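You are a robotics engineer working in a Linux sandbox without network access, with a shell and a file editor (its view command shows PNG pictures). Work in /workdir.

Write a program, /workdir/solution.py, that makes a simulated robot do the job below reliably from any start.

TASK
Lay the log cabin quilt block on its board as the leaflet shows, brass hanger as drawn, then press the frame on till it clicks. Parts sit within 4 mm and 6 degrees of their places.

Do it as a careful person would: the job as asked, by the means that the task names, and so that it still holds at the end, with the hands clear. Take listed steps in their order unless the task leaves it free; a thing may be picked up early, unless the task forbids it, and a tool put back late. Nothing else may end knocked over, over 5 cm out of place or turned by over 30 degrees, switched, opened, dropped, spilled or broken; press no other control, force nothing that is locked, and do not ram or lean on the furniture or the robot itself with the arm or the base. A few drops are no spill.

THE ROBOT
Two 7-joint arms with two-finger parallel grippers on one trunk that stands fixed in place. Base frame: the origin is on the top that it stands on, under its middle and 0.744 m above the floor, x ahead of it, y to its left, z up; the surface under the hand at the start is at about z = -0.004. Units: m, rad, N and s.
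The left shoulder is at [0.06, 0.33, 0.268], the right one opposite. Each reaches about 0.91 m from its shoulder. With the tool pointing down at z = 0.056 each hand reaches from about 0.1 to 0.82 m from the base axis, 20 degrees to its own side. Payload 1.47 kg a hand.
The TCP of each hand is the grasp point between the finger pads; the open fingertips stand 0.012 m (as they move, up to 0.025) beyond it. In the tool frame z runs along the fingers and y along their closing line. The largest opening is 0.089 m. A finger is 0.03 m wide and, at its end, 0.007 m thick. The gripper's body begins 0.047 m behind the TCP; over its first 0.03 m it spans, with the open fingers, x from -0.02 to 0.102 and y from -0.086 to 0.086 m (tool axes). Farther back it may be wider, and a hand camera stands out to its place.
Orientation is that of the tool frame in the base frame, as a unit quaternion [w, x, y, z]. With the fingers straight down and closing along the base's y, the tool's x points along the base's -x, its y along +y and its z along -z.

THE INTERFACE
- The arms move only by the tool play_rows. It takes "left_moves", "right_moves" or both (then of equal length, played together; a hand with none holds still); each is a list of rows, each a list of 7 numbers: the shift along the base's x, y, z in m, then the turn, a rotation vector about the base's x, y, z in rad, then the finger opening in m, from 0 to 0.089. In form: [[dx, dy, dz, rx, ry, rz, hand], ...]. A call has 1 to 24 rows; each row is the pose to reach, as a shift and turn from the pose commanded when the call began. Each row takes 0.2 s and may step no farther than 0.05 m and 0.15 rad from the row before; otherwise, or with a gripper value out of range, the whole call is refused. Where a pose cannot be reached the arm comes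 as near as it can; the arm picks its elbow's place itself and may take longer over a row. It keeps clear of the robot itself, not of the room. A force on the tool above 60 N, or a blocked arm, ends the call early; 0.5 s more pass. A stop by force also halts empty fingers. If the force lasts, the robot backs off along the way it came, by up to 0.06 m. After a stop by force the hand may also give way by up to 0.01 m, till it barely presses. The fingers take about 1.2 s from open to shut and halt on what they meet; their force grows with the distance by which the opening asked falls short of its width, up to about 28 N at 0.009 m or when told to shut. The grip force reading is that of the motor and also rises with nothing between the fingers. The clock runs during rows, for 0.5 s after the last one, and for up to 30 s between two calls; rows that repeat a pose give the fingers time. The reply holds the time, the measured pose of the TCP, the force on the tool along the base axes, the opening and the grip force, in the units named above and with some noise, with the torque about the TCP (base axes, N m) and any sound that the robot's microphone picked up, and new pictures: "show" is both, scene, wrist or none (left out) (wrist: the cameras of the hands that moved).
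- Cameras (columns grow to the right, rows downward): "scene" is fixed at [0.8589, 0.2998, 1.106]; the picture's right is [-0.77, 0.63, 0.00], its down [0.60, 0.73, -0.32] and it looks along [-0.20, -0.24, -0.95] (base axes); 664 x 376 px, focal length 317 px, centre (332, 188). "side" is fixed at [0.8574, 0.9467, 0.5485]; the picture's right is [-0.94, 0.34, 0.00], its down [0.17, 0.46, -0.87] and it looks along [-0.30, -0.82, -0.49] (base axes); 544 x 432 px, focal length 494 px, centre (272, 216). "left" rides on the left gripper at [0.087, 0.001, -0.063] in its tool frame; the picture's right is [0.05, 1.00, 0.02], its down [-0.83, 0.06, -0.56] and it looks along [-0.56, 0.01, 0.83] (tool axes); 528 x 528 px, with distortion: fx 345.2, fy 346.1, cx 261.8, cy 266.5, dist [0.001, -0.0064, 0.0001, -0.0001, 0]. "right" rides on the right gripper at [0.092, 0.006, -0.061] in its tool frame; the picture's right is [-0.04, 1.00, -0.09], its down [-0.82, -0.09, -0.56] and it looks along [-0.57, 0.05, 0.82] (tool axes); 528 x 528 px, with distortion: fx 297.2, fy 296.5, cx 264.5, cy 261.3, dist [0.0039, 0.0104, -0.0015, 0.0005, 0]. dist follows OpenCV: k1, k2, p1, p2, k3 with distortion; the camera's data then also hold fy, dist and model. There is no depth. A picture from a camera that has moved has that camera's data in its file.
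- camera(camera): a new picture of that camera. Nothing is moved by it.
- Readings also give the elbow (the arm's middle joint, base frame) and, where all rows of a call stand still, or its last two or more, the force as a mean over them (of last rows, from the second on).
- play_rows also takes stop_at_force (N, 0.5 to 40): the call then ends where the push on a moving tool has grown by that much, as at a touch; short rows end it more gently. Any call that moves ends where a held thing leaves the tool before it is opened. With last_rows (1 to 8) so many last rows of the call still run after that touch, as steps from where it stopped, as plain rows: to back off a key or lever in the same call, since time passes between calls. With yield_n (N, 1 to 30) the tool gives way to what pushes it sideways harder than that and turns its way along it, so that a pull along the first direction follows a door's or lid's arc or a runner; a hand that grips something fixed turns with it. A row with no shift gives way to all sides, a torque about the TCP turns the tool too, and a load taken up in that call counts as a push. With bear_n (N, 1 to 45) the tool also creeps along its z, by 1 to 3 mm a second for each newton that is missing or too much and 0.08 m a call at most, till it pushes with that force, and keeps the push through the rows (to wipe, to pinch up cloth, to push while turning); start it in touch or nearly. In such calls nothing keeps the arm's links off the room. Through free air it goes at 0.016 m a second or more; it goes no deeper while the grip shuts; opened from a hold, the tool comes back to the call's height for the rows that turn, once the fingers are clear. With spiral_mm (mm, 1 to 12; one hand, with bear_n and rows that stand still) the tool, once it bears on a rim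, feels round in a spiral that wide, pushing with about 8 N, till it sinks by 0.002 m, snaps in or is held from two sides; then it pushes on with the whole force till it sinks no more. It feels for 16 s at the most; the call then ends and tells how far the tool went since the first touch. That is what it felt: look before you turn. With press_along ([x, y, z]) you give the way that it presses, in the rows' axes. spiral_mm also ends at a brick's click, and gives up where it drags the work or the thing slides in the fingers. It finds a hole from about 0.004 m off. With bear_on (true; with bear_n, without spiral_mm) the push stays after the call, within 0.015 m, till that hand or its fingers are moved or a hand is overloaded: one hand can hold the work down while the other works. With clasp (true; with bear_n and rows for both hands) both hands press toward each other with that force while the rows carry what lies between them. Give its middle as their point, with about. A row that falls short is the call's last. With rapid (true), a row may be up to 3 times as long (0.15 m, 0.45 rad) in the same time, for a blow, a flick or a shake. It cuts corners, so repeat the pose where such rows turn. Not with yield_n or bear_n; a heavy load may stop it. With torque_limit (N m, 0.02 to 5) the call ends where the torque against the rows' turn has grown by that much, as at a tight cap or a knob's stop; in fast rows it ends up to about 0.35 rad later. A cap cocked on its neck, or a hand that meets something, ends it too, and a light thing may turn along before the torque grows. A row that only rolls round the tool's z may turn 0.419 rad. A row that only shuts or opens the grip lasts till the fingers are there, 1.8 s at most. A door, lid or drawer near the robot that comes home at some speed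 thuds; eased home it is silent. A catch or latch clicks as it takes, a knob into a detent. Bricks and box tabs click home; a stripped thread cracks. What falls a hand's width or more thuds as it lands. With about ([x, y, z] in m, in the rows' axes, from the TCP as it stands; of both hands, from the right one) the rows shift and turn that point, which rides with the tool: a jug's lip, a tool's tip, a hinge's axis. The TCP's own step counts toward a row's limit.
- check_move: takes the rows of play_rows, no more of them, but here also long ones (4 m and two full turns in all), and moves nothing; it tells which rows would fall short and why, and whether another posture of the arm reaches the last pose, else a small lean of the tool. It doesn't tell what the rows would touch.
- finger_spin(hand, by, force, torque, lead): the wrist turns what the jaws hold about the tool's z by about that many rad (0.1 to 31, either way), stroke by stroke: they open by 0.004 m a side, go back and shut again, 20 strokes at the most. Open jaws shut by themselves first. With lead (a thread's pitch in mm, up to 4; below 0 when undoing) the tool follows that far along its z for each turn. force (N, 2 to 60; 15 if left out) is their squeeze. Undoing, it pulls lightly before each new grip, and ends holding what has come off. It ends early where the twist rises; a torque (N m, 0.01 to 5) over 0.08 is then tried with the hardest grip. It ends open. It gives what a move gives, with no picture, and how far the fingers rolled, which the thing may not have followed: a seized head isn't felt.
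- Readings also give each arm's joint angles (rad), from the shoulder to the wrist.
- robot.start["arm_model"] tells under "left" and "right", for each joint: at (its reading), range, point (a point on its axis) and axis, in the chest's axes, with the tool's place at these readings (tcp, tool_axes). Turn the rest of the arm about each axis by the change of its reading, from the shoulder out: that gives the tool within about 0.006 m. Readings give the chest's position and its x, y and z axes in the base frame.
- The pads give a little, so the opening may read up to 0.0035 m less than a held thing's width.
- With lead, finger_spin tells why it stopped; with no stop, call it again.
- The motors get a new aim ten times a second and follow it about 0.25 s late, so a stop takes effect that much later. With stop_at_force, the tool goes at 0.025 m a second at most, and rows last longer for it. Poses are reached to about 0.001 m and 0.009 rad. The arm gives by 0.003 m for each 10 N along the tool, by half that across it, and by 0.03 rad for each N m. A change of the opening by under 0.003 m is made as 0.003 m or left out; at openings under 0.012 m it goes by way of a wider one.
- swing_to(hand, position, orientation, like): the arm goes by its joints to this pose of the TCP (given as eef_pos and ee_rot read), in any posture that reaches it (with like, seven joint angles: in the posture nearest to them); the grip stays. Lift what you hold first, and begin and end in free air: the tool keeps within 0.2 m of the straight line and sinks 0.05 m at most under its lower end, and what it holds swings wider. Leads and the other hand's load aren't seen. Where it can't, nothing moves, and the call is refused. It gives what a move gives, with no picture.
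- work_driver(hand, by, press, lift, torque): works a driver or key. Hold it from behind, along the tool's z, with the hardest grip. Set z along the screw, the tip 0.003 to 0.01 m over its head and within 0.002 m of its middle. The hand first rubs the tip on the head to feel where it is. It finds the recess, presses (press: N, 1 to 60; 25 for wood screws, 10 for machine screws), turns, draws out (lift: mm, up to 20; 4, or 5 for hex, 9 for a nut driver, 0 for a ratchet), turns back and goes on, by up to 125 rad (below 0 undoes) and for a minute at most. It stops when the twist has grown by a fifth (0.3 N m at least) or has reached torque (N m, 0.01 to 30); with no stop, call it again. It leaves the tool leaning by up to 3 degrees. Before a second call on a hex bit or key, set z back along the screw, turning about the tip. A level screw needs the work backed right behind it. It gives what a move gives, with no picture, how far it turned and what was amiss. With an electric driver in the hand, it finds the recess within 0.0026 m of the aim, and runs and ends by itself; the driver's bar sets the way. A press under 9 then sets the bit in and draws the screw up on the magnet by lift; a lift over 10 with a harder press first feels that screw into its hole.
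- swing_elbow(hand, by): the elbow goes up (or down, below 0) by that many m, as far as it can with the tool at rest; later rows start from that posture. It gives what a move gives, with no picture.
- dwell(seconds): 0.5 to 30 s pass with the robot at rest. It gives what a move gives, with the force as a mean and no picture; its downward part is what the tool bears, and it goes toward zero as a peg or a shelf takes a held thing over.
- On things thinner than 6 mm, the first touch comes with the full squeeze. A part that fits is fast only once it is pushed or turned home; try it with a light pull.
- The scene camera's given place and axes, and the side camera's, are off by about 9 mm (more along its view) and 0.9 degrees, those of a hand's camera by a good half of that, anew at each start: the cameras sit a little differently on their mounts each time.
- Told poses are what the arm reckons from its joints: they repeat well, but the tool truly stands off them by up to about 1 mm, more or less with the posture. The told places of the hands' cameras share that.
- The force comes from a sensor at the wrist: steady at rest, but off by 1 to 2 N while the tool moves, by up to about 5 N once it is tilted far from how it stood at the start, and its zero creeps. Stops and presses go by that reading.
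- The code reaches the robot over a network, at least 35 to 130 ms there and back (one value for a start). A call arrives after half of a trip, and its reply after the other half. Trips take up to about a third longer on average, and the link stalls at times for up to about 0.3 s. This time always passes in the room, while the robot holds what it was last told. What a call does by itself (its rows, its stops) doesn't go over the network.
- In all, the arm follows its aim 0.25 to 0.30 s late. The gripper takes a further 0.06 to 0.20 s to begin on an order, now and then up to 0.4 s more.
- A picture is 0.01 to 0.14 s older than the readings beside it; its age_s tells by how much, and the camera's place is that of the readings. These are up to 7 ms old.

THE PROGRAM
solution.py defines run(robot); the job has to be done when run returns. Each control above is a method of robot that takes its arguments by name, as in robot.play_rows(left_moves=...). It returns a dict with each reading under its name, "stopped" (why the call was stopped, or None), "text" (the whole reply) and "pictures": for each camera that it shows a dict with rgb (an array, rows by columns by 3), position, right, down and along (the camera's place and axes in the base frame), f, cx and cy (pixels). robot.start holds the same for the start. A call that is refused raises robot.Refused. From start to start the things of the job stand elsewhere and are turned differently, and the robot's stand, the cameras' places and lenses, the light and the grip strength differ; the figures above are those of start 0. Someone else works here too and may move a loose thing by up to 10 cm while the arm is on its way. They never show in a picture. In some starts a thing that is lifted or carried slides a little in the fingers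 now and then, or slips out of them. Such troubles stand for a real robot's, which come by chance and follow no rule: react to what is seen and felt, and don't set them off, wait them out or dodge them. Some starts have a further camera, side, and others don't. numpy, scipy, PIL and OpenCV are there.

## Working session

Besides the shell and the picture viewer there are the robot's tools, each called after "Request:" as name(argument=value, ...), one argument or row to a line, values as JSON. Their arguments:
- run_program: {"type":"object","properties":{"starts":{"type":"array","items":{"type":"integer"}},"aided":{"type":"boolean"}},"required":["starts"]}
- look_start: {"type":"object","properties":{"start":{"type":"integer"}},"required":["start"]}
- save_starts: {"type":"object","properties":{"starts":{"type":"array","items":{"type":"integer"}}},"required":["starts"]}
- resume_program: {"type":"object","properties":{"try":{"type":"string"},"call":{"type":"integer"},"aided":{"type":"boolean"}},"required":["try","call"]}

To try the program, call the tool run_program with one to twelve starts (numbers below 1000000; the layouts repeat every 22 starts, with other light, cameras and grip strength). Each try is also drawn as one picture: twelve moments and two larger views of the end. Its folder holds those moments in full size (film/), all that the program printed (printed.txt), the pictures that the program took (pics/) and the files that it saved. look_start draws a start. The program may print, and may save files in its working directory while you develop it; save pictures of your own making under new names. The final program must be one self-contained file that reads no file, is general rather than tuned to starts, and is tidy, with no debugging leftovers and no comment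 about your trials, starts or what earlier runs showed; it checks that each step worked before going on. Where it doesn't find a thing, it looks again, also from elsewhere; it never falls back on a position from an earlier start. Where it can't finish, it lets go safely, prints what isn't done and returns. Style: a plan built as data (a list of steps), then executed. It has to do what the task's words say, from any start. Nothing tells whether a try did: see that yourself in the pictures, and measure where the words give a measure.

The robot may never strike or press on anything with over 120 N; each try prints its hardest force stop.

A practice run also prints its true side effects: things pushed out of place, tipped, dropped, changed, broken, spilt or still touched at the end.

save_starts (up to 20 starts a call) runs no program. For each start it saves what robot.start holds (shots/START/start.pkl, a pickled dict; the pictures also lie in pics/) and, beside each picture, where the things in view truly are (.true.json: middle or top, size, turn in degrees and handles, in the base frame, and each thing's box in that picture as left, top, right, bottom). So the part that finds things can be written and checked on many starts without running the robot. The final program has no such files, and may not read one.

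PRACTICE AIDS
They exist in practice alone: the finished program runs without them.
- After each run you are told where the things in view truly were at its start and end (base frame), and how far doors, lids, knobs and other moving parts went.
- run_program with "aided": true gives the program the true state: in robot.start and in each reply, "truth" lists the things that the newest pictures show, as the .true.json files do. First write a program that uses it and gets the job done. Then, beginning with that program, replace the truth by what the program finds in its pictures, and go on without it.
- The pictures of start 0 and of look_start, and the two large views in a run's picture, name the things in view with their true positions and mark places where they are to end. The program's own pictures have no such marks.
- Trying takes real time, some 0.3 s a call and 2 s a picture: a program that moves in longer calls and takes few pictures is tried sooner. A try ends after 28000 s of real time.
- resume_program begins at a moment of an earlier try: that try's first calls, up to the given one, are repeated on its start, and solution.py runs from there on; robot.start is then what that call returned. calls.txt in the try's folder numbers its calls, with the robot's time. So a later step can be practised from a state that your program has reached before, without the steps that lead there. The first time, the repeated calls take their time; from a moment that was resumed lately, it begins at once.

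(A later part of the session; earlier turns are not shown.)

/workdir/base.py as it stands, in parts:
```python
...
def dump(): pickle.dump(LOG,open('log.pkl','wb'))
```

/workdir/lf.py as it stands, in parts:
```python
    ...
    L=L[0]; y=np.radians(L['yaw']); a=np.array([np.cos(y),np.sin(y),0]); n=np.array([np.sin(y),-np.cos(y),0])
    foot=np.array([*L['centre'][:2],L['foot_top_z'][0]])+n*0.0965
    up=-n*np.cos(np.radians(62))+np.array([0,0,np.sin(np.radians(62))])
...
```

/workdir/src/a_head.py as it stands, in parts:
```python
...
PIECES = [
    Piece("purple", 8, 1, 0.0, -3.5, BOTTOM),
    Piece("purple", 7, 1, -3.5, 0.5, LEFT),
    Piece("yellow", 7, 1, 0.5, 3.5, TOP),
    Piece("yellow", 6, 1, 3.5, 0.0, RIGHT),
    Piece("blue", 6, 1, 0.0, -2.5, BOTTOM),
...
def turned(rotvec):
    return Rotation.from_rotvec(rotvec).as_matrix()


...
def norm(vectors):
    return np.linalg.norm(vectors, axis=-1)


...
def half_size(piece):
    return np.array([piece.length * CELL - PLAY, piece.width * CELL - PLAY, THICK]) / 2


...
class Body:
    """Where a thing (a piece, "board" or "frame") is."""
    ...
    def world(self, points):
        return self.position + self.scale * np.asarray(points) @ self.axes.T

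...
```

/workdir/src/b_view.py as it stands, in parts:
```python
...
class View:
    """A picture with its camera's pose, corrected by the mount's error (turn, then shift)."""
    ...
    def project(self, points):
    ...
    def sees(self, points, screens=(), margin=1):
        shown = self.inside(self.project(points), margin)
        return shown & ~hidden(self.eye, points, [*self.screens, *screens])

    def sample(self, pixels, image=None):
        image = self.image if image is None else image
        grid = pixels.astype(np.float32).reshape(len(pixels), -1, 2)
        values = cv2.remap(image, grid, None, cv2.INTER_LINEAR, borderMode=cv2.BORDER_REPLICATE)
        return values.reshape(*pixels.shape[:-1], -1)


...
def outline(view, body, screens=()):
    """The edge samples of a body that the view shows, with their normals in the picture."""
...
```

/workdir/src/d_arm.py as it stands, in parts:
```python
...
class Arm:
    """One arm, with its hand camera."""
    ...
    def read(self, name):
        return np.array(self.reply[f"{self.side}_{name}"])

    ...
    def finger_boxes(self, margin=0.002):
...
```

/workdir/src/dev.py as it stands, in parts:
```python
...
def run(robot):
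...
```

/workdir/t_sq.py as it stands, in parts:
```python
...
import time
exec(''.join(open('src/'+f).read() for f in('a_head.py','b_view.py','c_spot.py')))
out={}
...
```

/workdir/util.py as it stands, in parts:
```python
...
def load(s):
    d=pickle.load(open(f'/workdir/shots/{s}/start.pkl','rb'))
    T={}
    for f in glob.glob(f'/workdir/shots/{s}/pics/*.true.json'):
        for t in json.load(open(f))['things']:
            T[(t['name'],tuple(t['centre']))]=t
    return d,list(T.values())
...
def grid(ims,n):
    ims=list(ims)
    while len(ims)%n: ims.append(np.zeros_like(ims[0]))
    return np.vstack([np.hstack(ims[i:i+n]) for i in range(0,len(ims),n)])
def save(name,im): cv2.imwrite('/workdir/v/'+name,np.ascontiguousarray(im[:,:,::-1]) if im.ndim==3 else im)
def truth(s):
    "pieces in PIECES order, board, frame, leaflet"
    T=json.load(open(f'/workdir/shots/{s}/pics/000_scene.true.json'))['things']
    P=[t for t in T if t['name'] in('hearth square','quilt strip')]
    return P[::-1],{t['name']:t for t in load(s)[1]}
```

Request:
run_program(
  starts=[7,19,30,5],
  aided=true,
)

```text
start 7: the program ran to its end; ended at 104 s after 63 calls; force stops 0; side effects: none; picture: runs/008_start7/film.png
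truly, at the start (base frame, m): hearth square middle [0.603, -0.382, 0.012], turned 99.0 degrees; quilt strip middle [0.586, 0.43, 0.012], turned 136.0 degrees; quilt strip middle [0.501, -0.196, 0.012], turned -93.0 degrees; quilt strip middle [0.625, 0.345, 0.012], turned 61.0 degrees; quilt strip middle [0.46, -0.337, 0.012], turned -99.0 degrees; quilt strip middle [0.68, -0.246, 0.012], turned -101.0 degrees; quilt strip middle [0.45, -0.213, 0.012], turned -88.0 degrees; quilt strip middle [0.672, -0.366, 0.012], turned 87.0 degrees; quilt strip middle [0.626, 0.504, 0.008], turned 180.0 degrees; quilt strip middle [0.511, -0.329, 0.012], turned -92.0 degrees; quilt strip middle [0.578, 0.319, 0.012], turned 87.0 degrees; quilt strip middle [0.607, -0.257, 0.012], turned -99.0 degrees; quilt strip middle [0.561, -0.318, 0.012], turned -98.0 degrees; block frame middle [0.443, 0.337, 0.015], turned -88.0 degrees; strip tray middle [0.561, -0.293, 0.005], turned 84.0 degrees; backing board middle [0.578, -0.014, 0.01], turned 151.0 degrees
truly, at the end (base frame, m): hearth square middle [0.603, -0.382, 0.012], turned 99.0 degrees; quilt strip middle [0.586, 0.43, 0.012], turned 136.0 degrees; quilt strip middle [0.501, -0.196, 0.012], turned -93.0 degrees; quilt strip middle [0.625, 0.345, 0.012], turned 61.0 degrees; quilt strip middle [0.46, -0.337, 0.012], turned -99.0 degrees; quilt strip middle [0.68, -0.246, 0.012], turned -101.0 degrees; quilt strip middle [0.45, -0.213, 0.012], turned -88.0 degrees; quilt strip middle [0.672, -0.366, 0.012], turned 87.0 degrees; quilt strip middle [0.626, 0.504, 0.008], turned 180.0 degrees; quilt strip middle [0.511, -0.329, 0.012], turned -92.0 degrees; quilt strip middle [0.578, 0.319, 0.012], turned 87.0 degrees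; quilt strip middle [0.607, -0.257, 0.012], turned -99.0 degrees; quilt strip middle [0.561, -0.318, 0.012], turned -98.0 degrees; block frame middle [0.443, 0.337, 0.015], turned -88.0 degrees; yellow t-shirt middle [0.195, 0.467, 0.031], its own corners (two of the hem, then the upper outer ends) [[0.274, 0.477, 0.001], [0.202, 0.464, 0.001], [0.14, 0.562, 0.001], [0.255, 0.394, 0.001]], the middle of its top edge [0.11, 0.484, 0.005], 20% lying open; leaflet middle [0.256, -0.254, 0.132], turned 92.0 degrees
real 108 653  0.098  1.155 -0.059  1.335  2.225]
[48 83s] survey
[50 86s] survey
[52 88s] piece 0
[54 90s] piece 3
[56 92s] piece 7
[58 94s] piece 10
[61 100s] piece 12

start 19: the program crashed; ended at 28 s after 15 calls; force stops 0; side effects: none; picture: runs/008_start19/film.png
truly, at the start (base frame, m): hearth square middle [0.281, -0.669, 0.008], turned -96.0 degrees; quilt strip middle [0.346, 0.273, 0.005], turned -179.0 degrees; quilt strip middle [0.221, -0.486, 0.008], turned -91.0 degrees; quilt strip middle [0.345, 0.023, 0.009], turned -88.0 degrees; quilt strip middle [0.351, -0.481, 0.008], turned 83.0 degrees; quilt strip middle [0.145, -0.601, 0.008], turned 93.0 degrees; quilt strip middle [0.165, -0.482, 0.008], turned -66.0 degrees; quilt strip middle [0.344, -0.643, 0.008], turned 75.0 degrees; quilt strip middle [0.207, -0.595, 0.008], turned 78.0 degrees; quilt strip middle [0.329, 0.142, 0.009], turned -66.0 degrees; quilt strip middle [0.295, -0.51, 0.008], turned 83.0 degrees; quilt strip middle [0.297, 0.063, 0.009], turned -81.0 degrees; quilt strip middle [0.252, -0.554, 0.008], turned -97.0 degrees; block frame middle [0.16, 0.086, 0.012], turned -86.0 degrees; leaflet middle [-0.077, -0.618, 0.13], turned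 88.0 degrees; backing board middle [0.291, -0.215, 0.007], turned 125.0 degrees
truly, at the end (base frame, m): hearth square middle [0.281, -0.669, 0.008], turned -96.0 degrees; quilt strip middle [0.346, 0.273, 0.005], turned -179.0 degrees; quilt strip middle [0.221, -0.486, 0.008], turned -91.0 degrees; quilt strip middle [0.345, 0.023, 0.009], turned -88.0 degrees; quilt strip middle [0.351, -0.481, 0.008], turned 83.0 degrees; quilt strip middle [0.145, -0.601, 0.008], turned 93.0 degrees; quilt strip middle [0.165, -0.482, 0.008], turned -66.0 degrees; quilt strip middle [0.344, -0.643, 0.008], turned 75.0 degrees; quilt strip middle [0.207, -0.595, 0.008], turned 78.0 degrees; quilt strip middle [0.329, 0.142, 0.009], turned -66.0 degrees; quilt strip middle [0.295, -0.51, 0.008], turned 83.0 degrees; quilt strip middle [0.297, 0.063, 0.009], turned -81.0 degrees; quilt strip middle [0.252, -0.554, 0.008], turned -97.0 degrees; block frame middle [0.16, 0.086, 0.012], turned -86.0 degrees; backing board middle [0.291, -0.215, 0.007], turned 125.0 degrees; leaflet middle [-0.077, -0.618, 0.13], turned 88.0 degrees
real 30 -0.695  1.147  0.883]
[14 26s] cal left 0.34328776597976685 [ 0.3001 -0.2132  0.    ] 0.9120833333333332 1.0 [ 0.394  0.82   1.292  1.477 -0.785  1.433 -0.134]

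Traceback (most recent call last):
  File "solution.py", line 592, in run
    try: _run(rec)
         ~~~~^^^^^
  File "solution.py", line 551, in run
    v=a.look_at(b.position,a.bearing(b.position)+tw,h,aside=aside)
  File "solution.py", line 533, in look_at
    self.move(Pose(self.within_reach(place), goal.axes), opening=OPEN, rest=2)
    ~~~~~~~~~^^^^^^^^^^^^^^^^^^^^^^^^^^^^^^^^^^^^^^^^^^^^^^^^^^^^^^^^^^^^^^^^^
  File "solution.py", line 500, in move
    raise Trouble(f"the {self.side} arm didn't arrive ({stopped or 'it fell short'})")
<run_path>.Trouble: the left arm didn't arrive (it fell short)

start 30: the program ran to its end; ended at 102 s after 60 calls; force stops 0; side effects: none; picture: runs/008_start30/film.png
truly, at the start (base frame, m): hearth square middle [0.575, -0.185, 0.008], turned 1.0 degrees; quilt strip middle [0.549, 0.712, 0.004], turned -13.0 degrees; quilt strip middle [0.698, 0.417, 0.008], turned 74.0 degrees; quilt strip middle [0.503, 0.007, 0.008], turned -85.0 degrees; quilt strip middle [0.649, -0.068, 0.008], turned -115.0 degrees; quilt strip middle [0.447, -0.159, 0.008], turned -1.0 degrees; quilt strip middle [0.455, -0.008, 0.008], turned 101.0 degrees; quilt strip middle [0.627, -0.167, 0.008], turned 82.0 degrees; quilt strip middle [0.69, 0.572, 0.008], turned -87.0 degrees; quilt strip middle [0.486, -0.251, 0.004], turned -3.0 degrees; quilt strip middle [0.64, 0.471, 0.008], turned -98.0 degrees; quilt strip middle [0.606, -0.084, 0.008], turned -116.0 degrees; quilt strip middle [0.536, -0.095, 0.008], turned -104.0 degrees; block frame middle [0.51, 0.515, 0.011], turned -95.0 degrees; leaflet middle [0.235, -0.161, 0.129], turned 86.0 degrees; strip tray middle [0.545, -0.094, 0.003], turned 79.0 degrees
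truly, at the end (base frame, m): hearth square middle [0.575, -0.185, 0.008], turned 1.0 degrees; quilt strip middle [0.549, 0.712, 0.004], turned -13.0 degrees; quilt strip middle [0.698, 0.417, 0.008], turned 74.0 degrees; quilt strip middle [0.503, 0.007, 0.008], turned -85.0 degrees; quilt strip middle [0.649, -0.068, 0.008], turned -115.0 degrees; quilt strip middle [0.447, -0.159, 0.008], turned -1.0 degrees; quilt strip middle [0.455, -0.008, 0.008], turned 101.0 degrees; quilt strip middle [0.627, -0.167, 0.008], turned 82.0 degrees; quilt strip middle [0.69, 0.572, 0.008], turned -87.0 degrees; quilt strip middle [0.486, -0.251, 0.004], turned -3.0 degrees; quilt strip middle [0.64, 0.471, 0.008], turned -98.0 degrees; quilt strip middle [0.606, -0.084, 0.008], turned -116.0 degrees; quilt strip middle [0.536, -0.095, 0.008], turned -104.0 degrees; block frame middle [0.51, 0.515, 0.011], turned -95.0 degrees; yellow t-shirt middle [0.251, 0.691, 0.028], its own corners (two of the hem, then the upper outer ends) [[0.33, 0.692, -0.002], [0.258, 0.686, -0.002], [0.205, 0.791, -0.003], [0.303, 0.612, -0.003]], the middle of its top edge [0.168, 0.716, 0.001], 20% lying open; frame tray middle [0.566, 0.52, 0.002], turned 82.0 degrees
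real 106 4444444 [ 0.634  0.749  0.213  1.009 -0.147  1.393  2.279]
[48 84s] survey
[50 88s] survey
[52 90s] piece 0
[54 93s] piece 3
[56 95s] piece 7
[58 97s] piece 12

start 5: the program ran to its end; ended at 120 s after 64 calls; force stops 0; side effects: none; picture: runs/008_start5/film.png
truly, at the start (base frame, m): hearth square middle [0.56, -0.402, 0.009], turned -102.0 degrees; quilt strip middle [0.619, 0.418, 0.009], turned -62.0 degrees; quilt strip middle [0.456, -0.232, 0.009], turned 16.0 degrees; quilt strip middle [0.679, 0.254, 0.009], turned 83.0 degrees; quilt strip middle [0.596, -0.25, 0.009], turned 86.0 degrees; quilt strip middle [0.393, -0.356, 0.009], turned 96.0 degrees; quilt strip middle [0.61, -0.355, 0.009], turned -81.0 degrees; quilt strip middle [0.388, -0.239, 0.014], turned 100.0 degrees; quilt strip middle [0.456, -0.357, 0.009], turned 96.0 degrees; quilt strip middle [0.69, 0.387, 0.009], turned 73.0 degrees; quilt strip middle [0.631, 0.305, 0.009], turned -91.0 degrees; quilt strip middle [0.556, -0.25, 0.009], turned 92.0 degrees; quilt strip middle [0.514, -0.347, 0.009], turned 88.0 degrees; block frame middle [0.493, 0.318, 0.013], turned -96.0 degrees; leaflet middle [0.223, -0.327, 0.13], turned 85.0 degrees; strip tray middle [0.51, -0.301, 0.003], turned 89.0 degrees
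truly, at the end (base frame, m): hearth square middle [0.56, -0.402, 0.009], turned -102.0 degrees; quilt strip middle [0.619, 0.418, 0.009], turned -62.0 degrees; quilt strip middle [0.456, -0.232, 0.009], turned 16.0 degrees; quilt strip middle [0.679, 0.254, 0.009], turned 83.0 degrees; quilt strip middle [0.596, -0.25, 0.009], turned 86.0 degrees; quilt strip middle [0.393, -0.356, 0.009], turned 96.0 degrees; quilt strip middle [0.61, -0.355, 0.009], turned -81.0 degrees; quilt strip middle [0.388, -0.239, 0.014], turned 100.0 degrees; quilt strip middle [0.456, -0.357, 0.009], turned 96.0 degrees; quilt strip middle [0.69, 0.387, 0.009], turned 73.0 degrees; quilt strip middle [0.631, 0.305, 0.009], turned -91.0 degrees; quilt strip middle [0.556, -0.25, 0.009], turned 92.0 degrees; quilt strip middle [0.514, -0.347, 0.009], turned 88.0 degrees; block frame middle [0.493, 0.318, 0.013], turned -96.0 degrees; yellow t-shirt middle [0.256, 0.495, 0.029], its own corners (two of the hem, then the upper outer ends) [[0.335, 0.493, -0.001], [0.263, 0.491, -0.001], [0.215, 0.598, -0.001], [0.304, 0.414, -0.001]], the middle of its top edge [0.174, 0.525, 0.003], 20% lying open; leaflet middle [0.223, -0.327, 0.13], turned 85.0 degrees
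real 141  0.182  1.395 -0.094  1.253  2.244]
[49 94s] survey
[51 97s] survey
[53 100s] piece 0
[56 106s] piece 4
[58 108s] piece 7
[60 111s] piece 10
[62 114s] piece 12
```

```bash
cd /workdir; ls runs; for d in runs/0{07,08,09,10}*; do grep -v -E "piece|survey|frame" $d/dbg.txt | cut -c1-170|sed -E 's/([0-9]\.[0-9]{3})[0-9]+/\1/g'; done
```

```text
003_start7
004_start0
005_start0
006_start0
008_start19
008_start30
008_start5
008_start7
[2 5s] [-1.293 -0.382 -0.047  1.983 -0.014  1.543  0.012]
[4 8s] [-1.283 -0.382 -0.049  1.983 -0.023  1.541  0.023]
[5 8s] 0.748 [ 0.294 -0.215  0.    ]
[8 17s] cal left 0.532 [ 0.303 -0.206 -0.001 ] 0.916 0.916 [ 0.429  0.614  0.935  1.41  -0.492  1.36   1.714]
[10 19s] cal left 0.391 [ 0.301 -0.205 -0.000] 0.909 0.911 [ 0.541  0.648  0.745  1.518 -0.459  1.159  2.524]
[12 23s] cal left 0.238 [ 0.312 -0.210  0.000] 0.95 0.725 [ 0.267  0.726  1.07   1.695 -0.695  1.147  0.883]
[14 26s] cal left 0.343 [ 0.300 -0.213  0.    ] 0.912 1.0 [ 0.394  0.82   1.292  1.477 -0.785  1.433 -0.134]
[2 5s] [-1.306 -0.384 -0.037  1.984 -0.01   1.539  0.012]
[4 10s] [-1.299 -0.382 -0.038  1.983 -0.016  1.543  0.014]
[5 10s] 0.284 [0.574 0.236 0.    ]
[7 15s] cal left 0.996 [0.576 0.235 0.000] 0.988 0.975 [-0.585  0.253  0.757  1.775 -0.183  1.189  1.545]
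[9 18s] cal left 0.951 [0.576  0.238 0.000] 1.0 0.988 [-0.393  0.361  0.586  1.852 -0.234  0.995  2.412]
[11 22s] cal left 0.911 [0.572 0.231  0.000] 1.006 0.980 [-0.74   0.382  0.937  2.002 -0.379  0.944  0.717]
[13 25s] cal left 1.067 [0.570 0.235 0.000] 0.988 0.988 [-0.782  0.433  1.278  1.857 -0.449  1.187 -0.248]
[15 28s] cal left 0.947 [0.567 0.239 0.000] 1.0 0.991 [-0.895  0.649  1.3    1.908 -0.693  1.145 -1.009]
[17 30s] cal left 1.055 [0.569 0.243 0.001] 0.99 0.972 [-0.775  0.75   1.435  1.717 -0.757  1.37  -1.676]
[36 66s] cal right 0.761 [ 0.57    0.235 -0.000] 0.954 0.963 [ 0.508  0.85   0.813  0.955 -0.578  1.536 -1.203]
[38 68s] cal right 0.606 [ 0.571  0.234 -0.000] 0.95 0.898 [ 0.461  1.021  0.895  0.953 -0.733  1.443 -1.981]
[40 72s] cal right 0.014 [ 0.568  0.238 -0.    ] 0.95 0.981 [ 0.555  0.974  0.639  0.969 -0.531  1.342 -0.248]
[42 76s] cal right 0.559 [0.572 0.239  0.000] 0.945 1.0 [ 0.513  0.791  0.452  0.983 -0.321  1.429  0.75 ]
[44 78s] cal right 0.578 [ 0.574  0.238 -0.000] 0.945 1.0 [ 0.641  0.878  0.356  0.983 -0.279  1.326  1.602]
[46 81s] cal right 0.893 [ 0.575  0.236 -0.000] 0.95 0.919 [ 0.634  0.749  0.213  1.009 -0.147  1.393  2.279]
[2 5s] [-1.297 -0.38  -0.042  1.981 -0.016  1.543  0.019]
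[4 10s] [-1.307 -0.384 -0.035  1.984 -0.009  1.541  0.01 ]
[5 10s] 0.718 [ 0.537 -0.015  0.    ]
[8 19s] cal left 0.700 [ 0.535  0.023 -0.000] 0.938 0.994 [-0.037  0.545  0.798  1.438 -0.393  1.323  1.66 ]
[10 22s] cal left 0.371 [0.532 0.029 0.000] 0.924 0.952 [ 0.037  0.508  0.597  1.66  -0.318  1.07   2.454]
[12 26s] cal left 0.525 [ 0.534  0.018 -0.000] 0.921 0.974 [-0.312  0.552  0.972  1.84  -0.531  1.031  0.808]
[14 29s] cal left 0.732 [ 0.525  0.013 -0.001] 0.938 0.994 [-0.225  0.644  1.227  1.635 -0.628  1.312 -0.176]
[16 32s] cal left 0.535 [ 0.521  0.016 -0.000] 0.925 1.0 [-0.346  0.84   1.295  1.695 -0.84   1.285 -0.965]
[18 35s] cal left 0.677 [ 0.521  0.020 -0.001 ] 0.938 0.972 [-0.197  0.902  1.415  1.501 -0.89   1.492 -1.676]
[37 75s] cal right 0.840 [0.523 0.026 0.000] 0.954 0.983 [ 0.054  0.538  0.895  1.492 -0.426  1.314 -1.162]
[39 78s] cal right 0.558 [0.521 0.021 0.000] 0.95 0.955 [ 0.01   0.724  0.946  1.527 -0.611  1.211 -1.901]
[41 82s] cal right 0.528 [0.53   0.027 0.000] 0.95 0.925 [ 0.134  0.499  0.661  1.756 -0.353  1.011 -0.222]
[43 85s] cal right 0.880 [ 0.536  0.020 -0.    ] 0.954 1.0 [ 0.183  0.421  0.431  1.557 -0.185  1.201  0.702]
[45 88s] cal right 0.893 [0.534 0.015 0.000] 0.95 0.947 [ 0.339  0.494  0.344  1.609 -0.182  1.072  1.595]
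[47 90s] cal right 0.973 [ 0.529  0.013 -0.000] 0.954 0.938 [ 0.386  0.506  0.182  1.395 -0.094  1.253  2.244]
[2 5s] [-1.307 -0.382 -0.033  1.983 -0.012  1.541  0.014]
[4 10s] [-1.286 -0.382 -0.051  1.981 -0.017  1.543  0.017]
[5 10s] 0.746 [ 0.602 -0.003  0.    ]
[8 18s] cal left 1.103 [ 0.581 -0.006  0.000] 1.039 0.908 [ 0.094  0.71   0.654  1.127 -0.414  1.428  1.634]
[10 20s] cal left 1.150 [ 0.585  -0.008   0.000] 1.038 0.918 [ 0.168  0.703  0.531  1.337 -0.361  1.194  2.452]
[12 24s] cal left 1.063 [ 0.579 -0.002  0.000] 1.033 0.934 [-0.094  0.742  0.857  1.51  -0.592  1.164  0.799]
[14 27s] cal left 1.088 [0.582 0.001 0.000] 1.039 0.922 [-0.035  0.763  1.094  1.377 -0.672  1.395 -0.218]
[16 29s] cal left 1.039 [ 0.586  0.001 -0.000] 1.043 0.880 [-0.175  0.927  1.175  1.417 -0.852  1.353 -1.035]
[18 32s] cal left 1.064 [ 0.588 -0.002  0.000] 1.038 0.927 [ 0.047  0.974  1.225  1.119 -0.888  1.564 -1.803]
[36 65s] cal right 1.024 [ 0.577 -0.003 -0.000] 1.05 0.988 [ 0.112  0.689  0.813  1.232 -0.485  1.412 -1.176]
[38 67s] cal right 0.960 [ 0.579 -0.008  -0.000] 1.05 0.919 [ 0.016  0.803  0.892  1.365 -0.627  1.271 -1.918]
[40 71s] cal right 0.920 [ 0.580  0.001 -0.000] 1.05 0.958 [ 0.119  0.595  0.606  1.595 -0.37   1.07  -0.229]
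[42 74s] cal right 1.056 [ 0.586  0.001 -0.    ] 1.05 0.952 [ 0.152  0.525  0.408  1.4   -0.213  1.262  0.712]
[44 77s] cal right 1.028 [ 0.589 -0.002 -0.000] 1.05 0.986 [ 0.353  0.599  0.264  1.435 -0.168  1.131  1.58 ]
[46 79s] cal right 0.984 [ 0.588 -0.008   0.000] 1.044 0.958 [ 0.387  0.653  0.098  1.155 -0.059  1.335  2.225]grep: runs/007*/dbg.txt: No such file or directory
grep: runs/009*/dbg.txt: No such file or directory
grep: runs/010*/dbg.txt: No such file or directory
```

```bash
cd /workdir; cat >> util.py <<'E'
def loadlog(d):
    L=pickle.load(open(f'/workdir/runs/{d}/log.pkl','rb'))
    for n,kw,r in L:
        for p in (r.get('pictures') or {}).values(): p['rgb']=cv2.imdecode(p['rgb'],1)
    return L
def dbg(d):
    import re
    return [(int(m[1]),m[2]) for m in (re.match(r'\[(\d+) \d+s\] (.*)',l) for l in open(f'/workdir/runs/{d}/dbg.txt')) if m]
E
python3 -c "
from util import *
L=loadlog('008_start19'); print([x for x in L[-1][2]['text'].split('\n') if 'reach' in x or 'left_joint' in x or 'left_eef' in x])
ims=[]
for d in ('008_start7','008_start5','008_start30'):
    L=loadlog(d)
    for i,t in dbg(d):
        if t in('survey','piece 11','piece 2','piece 3'): ims.append(cv2.resize(list(L[i][2]['pictures'].values())[0]['rgb'][::-1,::-1],(230,230),interpolation=cv2.INTER_AREA))
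save('a.png',grid(ims,7))
"
```

```text
['left_eef_pos: [0.2607, -0.2256, 0.197]', 'left_joint angles: [0.354, 0.885, 1.323, 1.501, -0.857, 1.422, -0.405]', 'left hand out of reach, approached as far as the arm can: row 3 (row 3: the arm would meet the other arm; short by 0.012 m and 0.122 rad)']
```

View /workdir/v/a.png

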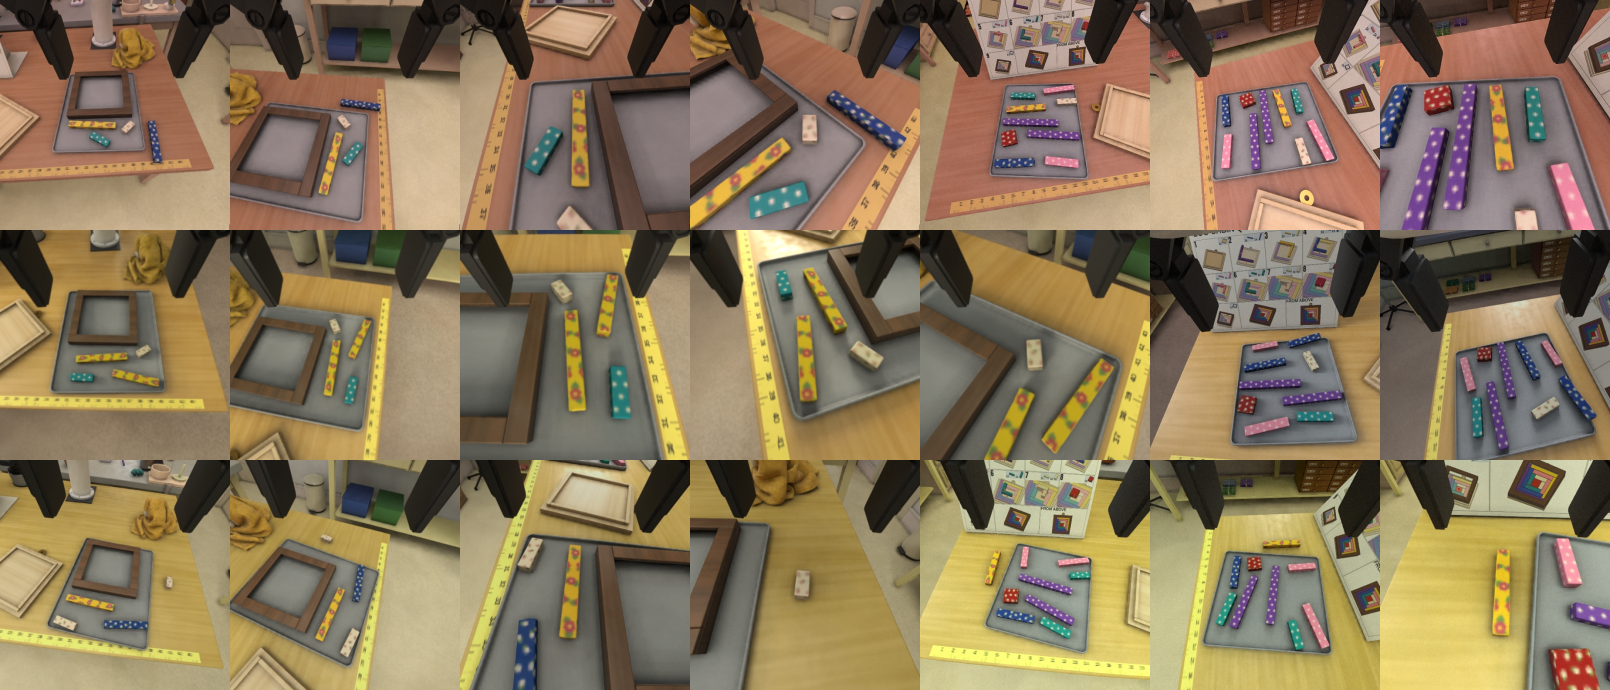

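```bash
cd /workdir; cat > mkdata.py <<'E'
from util import *
exec(''.join(open('src/'+f).read() for f in('a_head.py','b_view.py','c_spot.py','d_arm.py')))
class R: pass
def fingers(start,reply,side):
    r=R(); r.start=start; a=Arm(r,side); a.reply=reply; return a.finger_boxes()
items=[]
for s in range(42):
    d,_=load(s)
    for c in('scene','left','right'): items.append((s,c,d['pictures'][c],fingers(d,d,c) if c!='scene' else [],None))
for run in('008_start7','008_start5','008_start30'):
    L=loadlog(run); s=int(run.split('start')[1])
    for i,t in dbg(run):
        if t.startswith(('survey','piece')):
            c=L[i][1]['camera']; items.append((s,t.split()[0],L[i][2]['pictures'][c],fingers(L[0][2],L[i-1][2],c),int(t.split()[1]) if t[0]=='p' else None))
D=[]
for s,c,p,fb,tgt in items:
    P,O=truth(s); sc=O['block frame']['size'][0]/.2; v=View(p,screens=fb)
    B=[Body(q,np.array(t['centre']),turned(Z*np.radians(t['yaw'])),sc) for q,t in zip(PIECES,P)]
    im=cv2.GaussianBlur(v.image,(0,0),1); lg=np.log(im+10)
    out=[]
    for grp in ([b for b in B if b.position[1]>O['block frame']['centre'][1]-.22],[b for b in B if b.position[1]<=O['block frame']['centre'][1]-.22]):
        grp=[b for b in grp if v.sees(b.world(np.array([[1,0,1],[0,0,1],[-1,0,1]])*half_size(b.thing)),margin=10).all()]
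        if not grp: continue
        r=.07 if c=='scene' else .024; sp=np.arange(-r,r,.002); S=np.array([(x,y,0) for x in sp for y in sp]); tot=0
        for b in grp:
            e=outline(v,b); k=~e.crease; px=v.project(b.world(e.point[k])+S[:,None]); n=e.normal[k]
            tot=tot+np.tanh(norm(v.sample(px+n,lg)-v.sample(px-n,lg))/.5).sum(1)
        for b in grp:
            b=replace(b,position=b.position+S[tot.argmax()]); h=half_size(b.thing)
            g=np.array([(x,y,h[2]) for x in np.arange(-h[0]+.004,h[0]-.004,.002) for y in np.linspace(-.6,.6,7)*h[1]])
            col=v.sample(v.project(b.world(g)))
            out.append((PIECES.index(b.thing),b.position,b.yaw,col.mean(0)))
    D.append(dict(s=s,c=c,p=p,fb=[tuple(b) for b in fb],tgt=tgt,sc=sc,z=O['block frame']['foot_top_z'][0]-.0037,out=out))
pickle.dump(D,open('data.pkl','wb'))
img=np.full((700,1400,3),40,np.uint8)
for name in dict.fromkeys(p.colour for p in PIECES):
    C=np.array([o[3] for d in D for o in d['out'] if PIECES[o[0]].colour==name]); l=np.log(C+15); F=np.c_[l[:,0]-l[:,1],l[:,2]-l[:,1],l.mean(1)]
    print(name,len(C),np.median(C,0).round(),np.percentile(F,[3,50,97],axis=0).T.round(2).tolist())
    for f,c in zip(F,C): cv2.circle(img,(int(350+f[0]*230),int(350-f[1]*230)),2,c.tolist(),-1)
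save('a.png',img[:,:700])
E
python3 mkdata.py
```

```text
purple 200 [131.  94. 150.] [[0.19, 0.3, 0.4], [0.26, 0.44, 0.53], [4.73, 4.93, 5.08]]
yellow 174 [209. 168.  71.] [[0.11, 0.2, 0.3], [-0.98, -0.76, -0.52], [4.8, 5.01, 5.18]]
blue 186 [ 78.  92. 131.] [[-0.26, -0.14, -0.04], [0.2, 0.31, 0.39], [4.51, 4.73, 4.88]]
pink 198 [232. 155. 164.] [[0.24, 0.37, 0.48], [-0.04, 0.07, 0.19], [5.09, 5.28, 5.41]]
teal 195 [ 79. 153. 145.] [[-0.77, -0.57, -0.4], [-0.14, -0.05, 0.06], [4.71, 4.91, 5.06]]
cream 161 [216. 198. 164.] [[0.01, 0.08, 0.16], [-0.25, -0.16, -0.06], [5.02, 5.33, 5.49]]
red 107 [162.  80.  69.] [[0.49, 0.63, 0.79], [-0.28, -0.1, 0.01], [4.52, 4.73, 4.85]]
```

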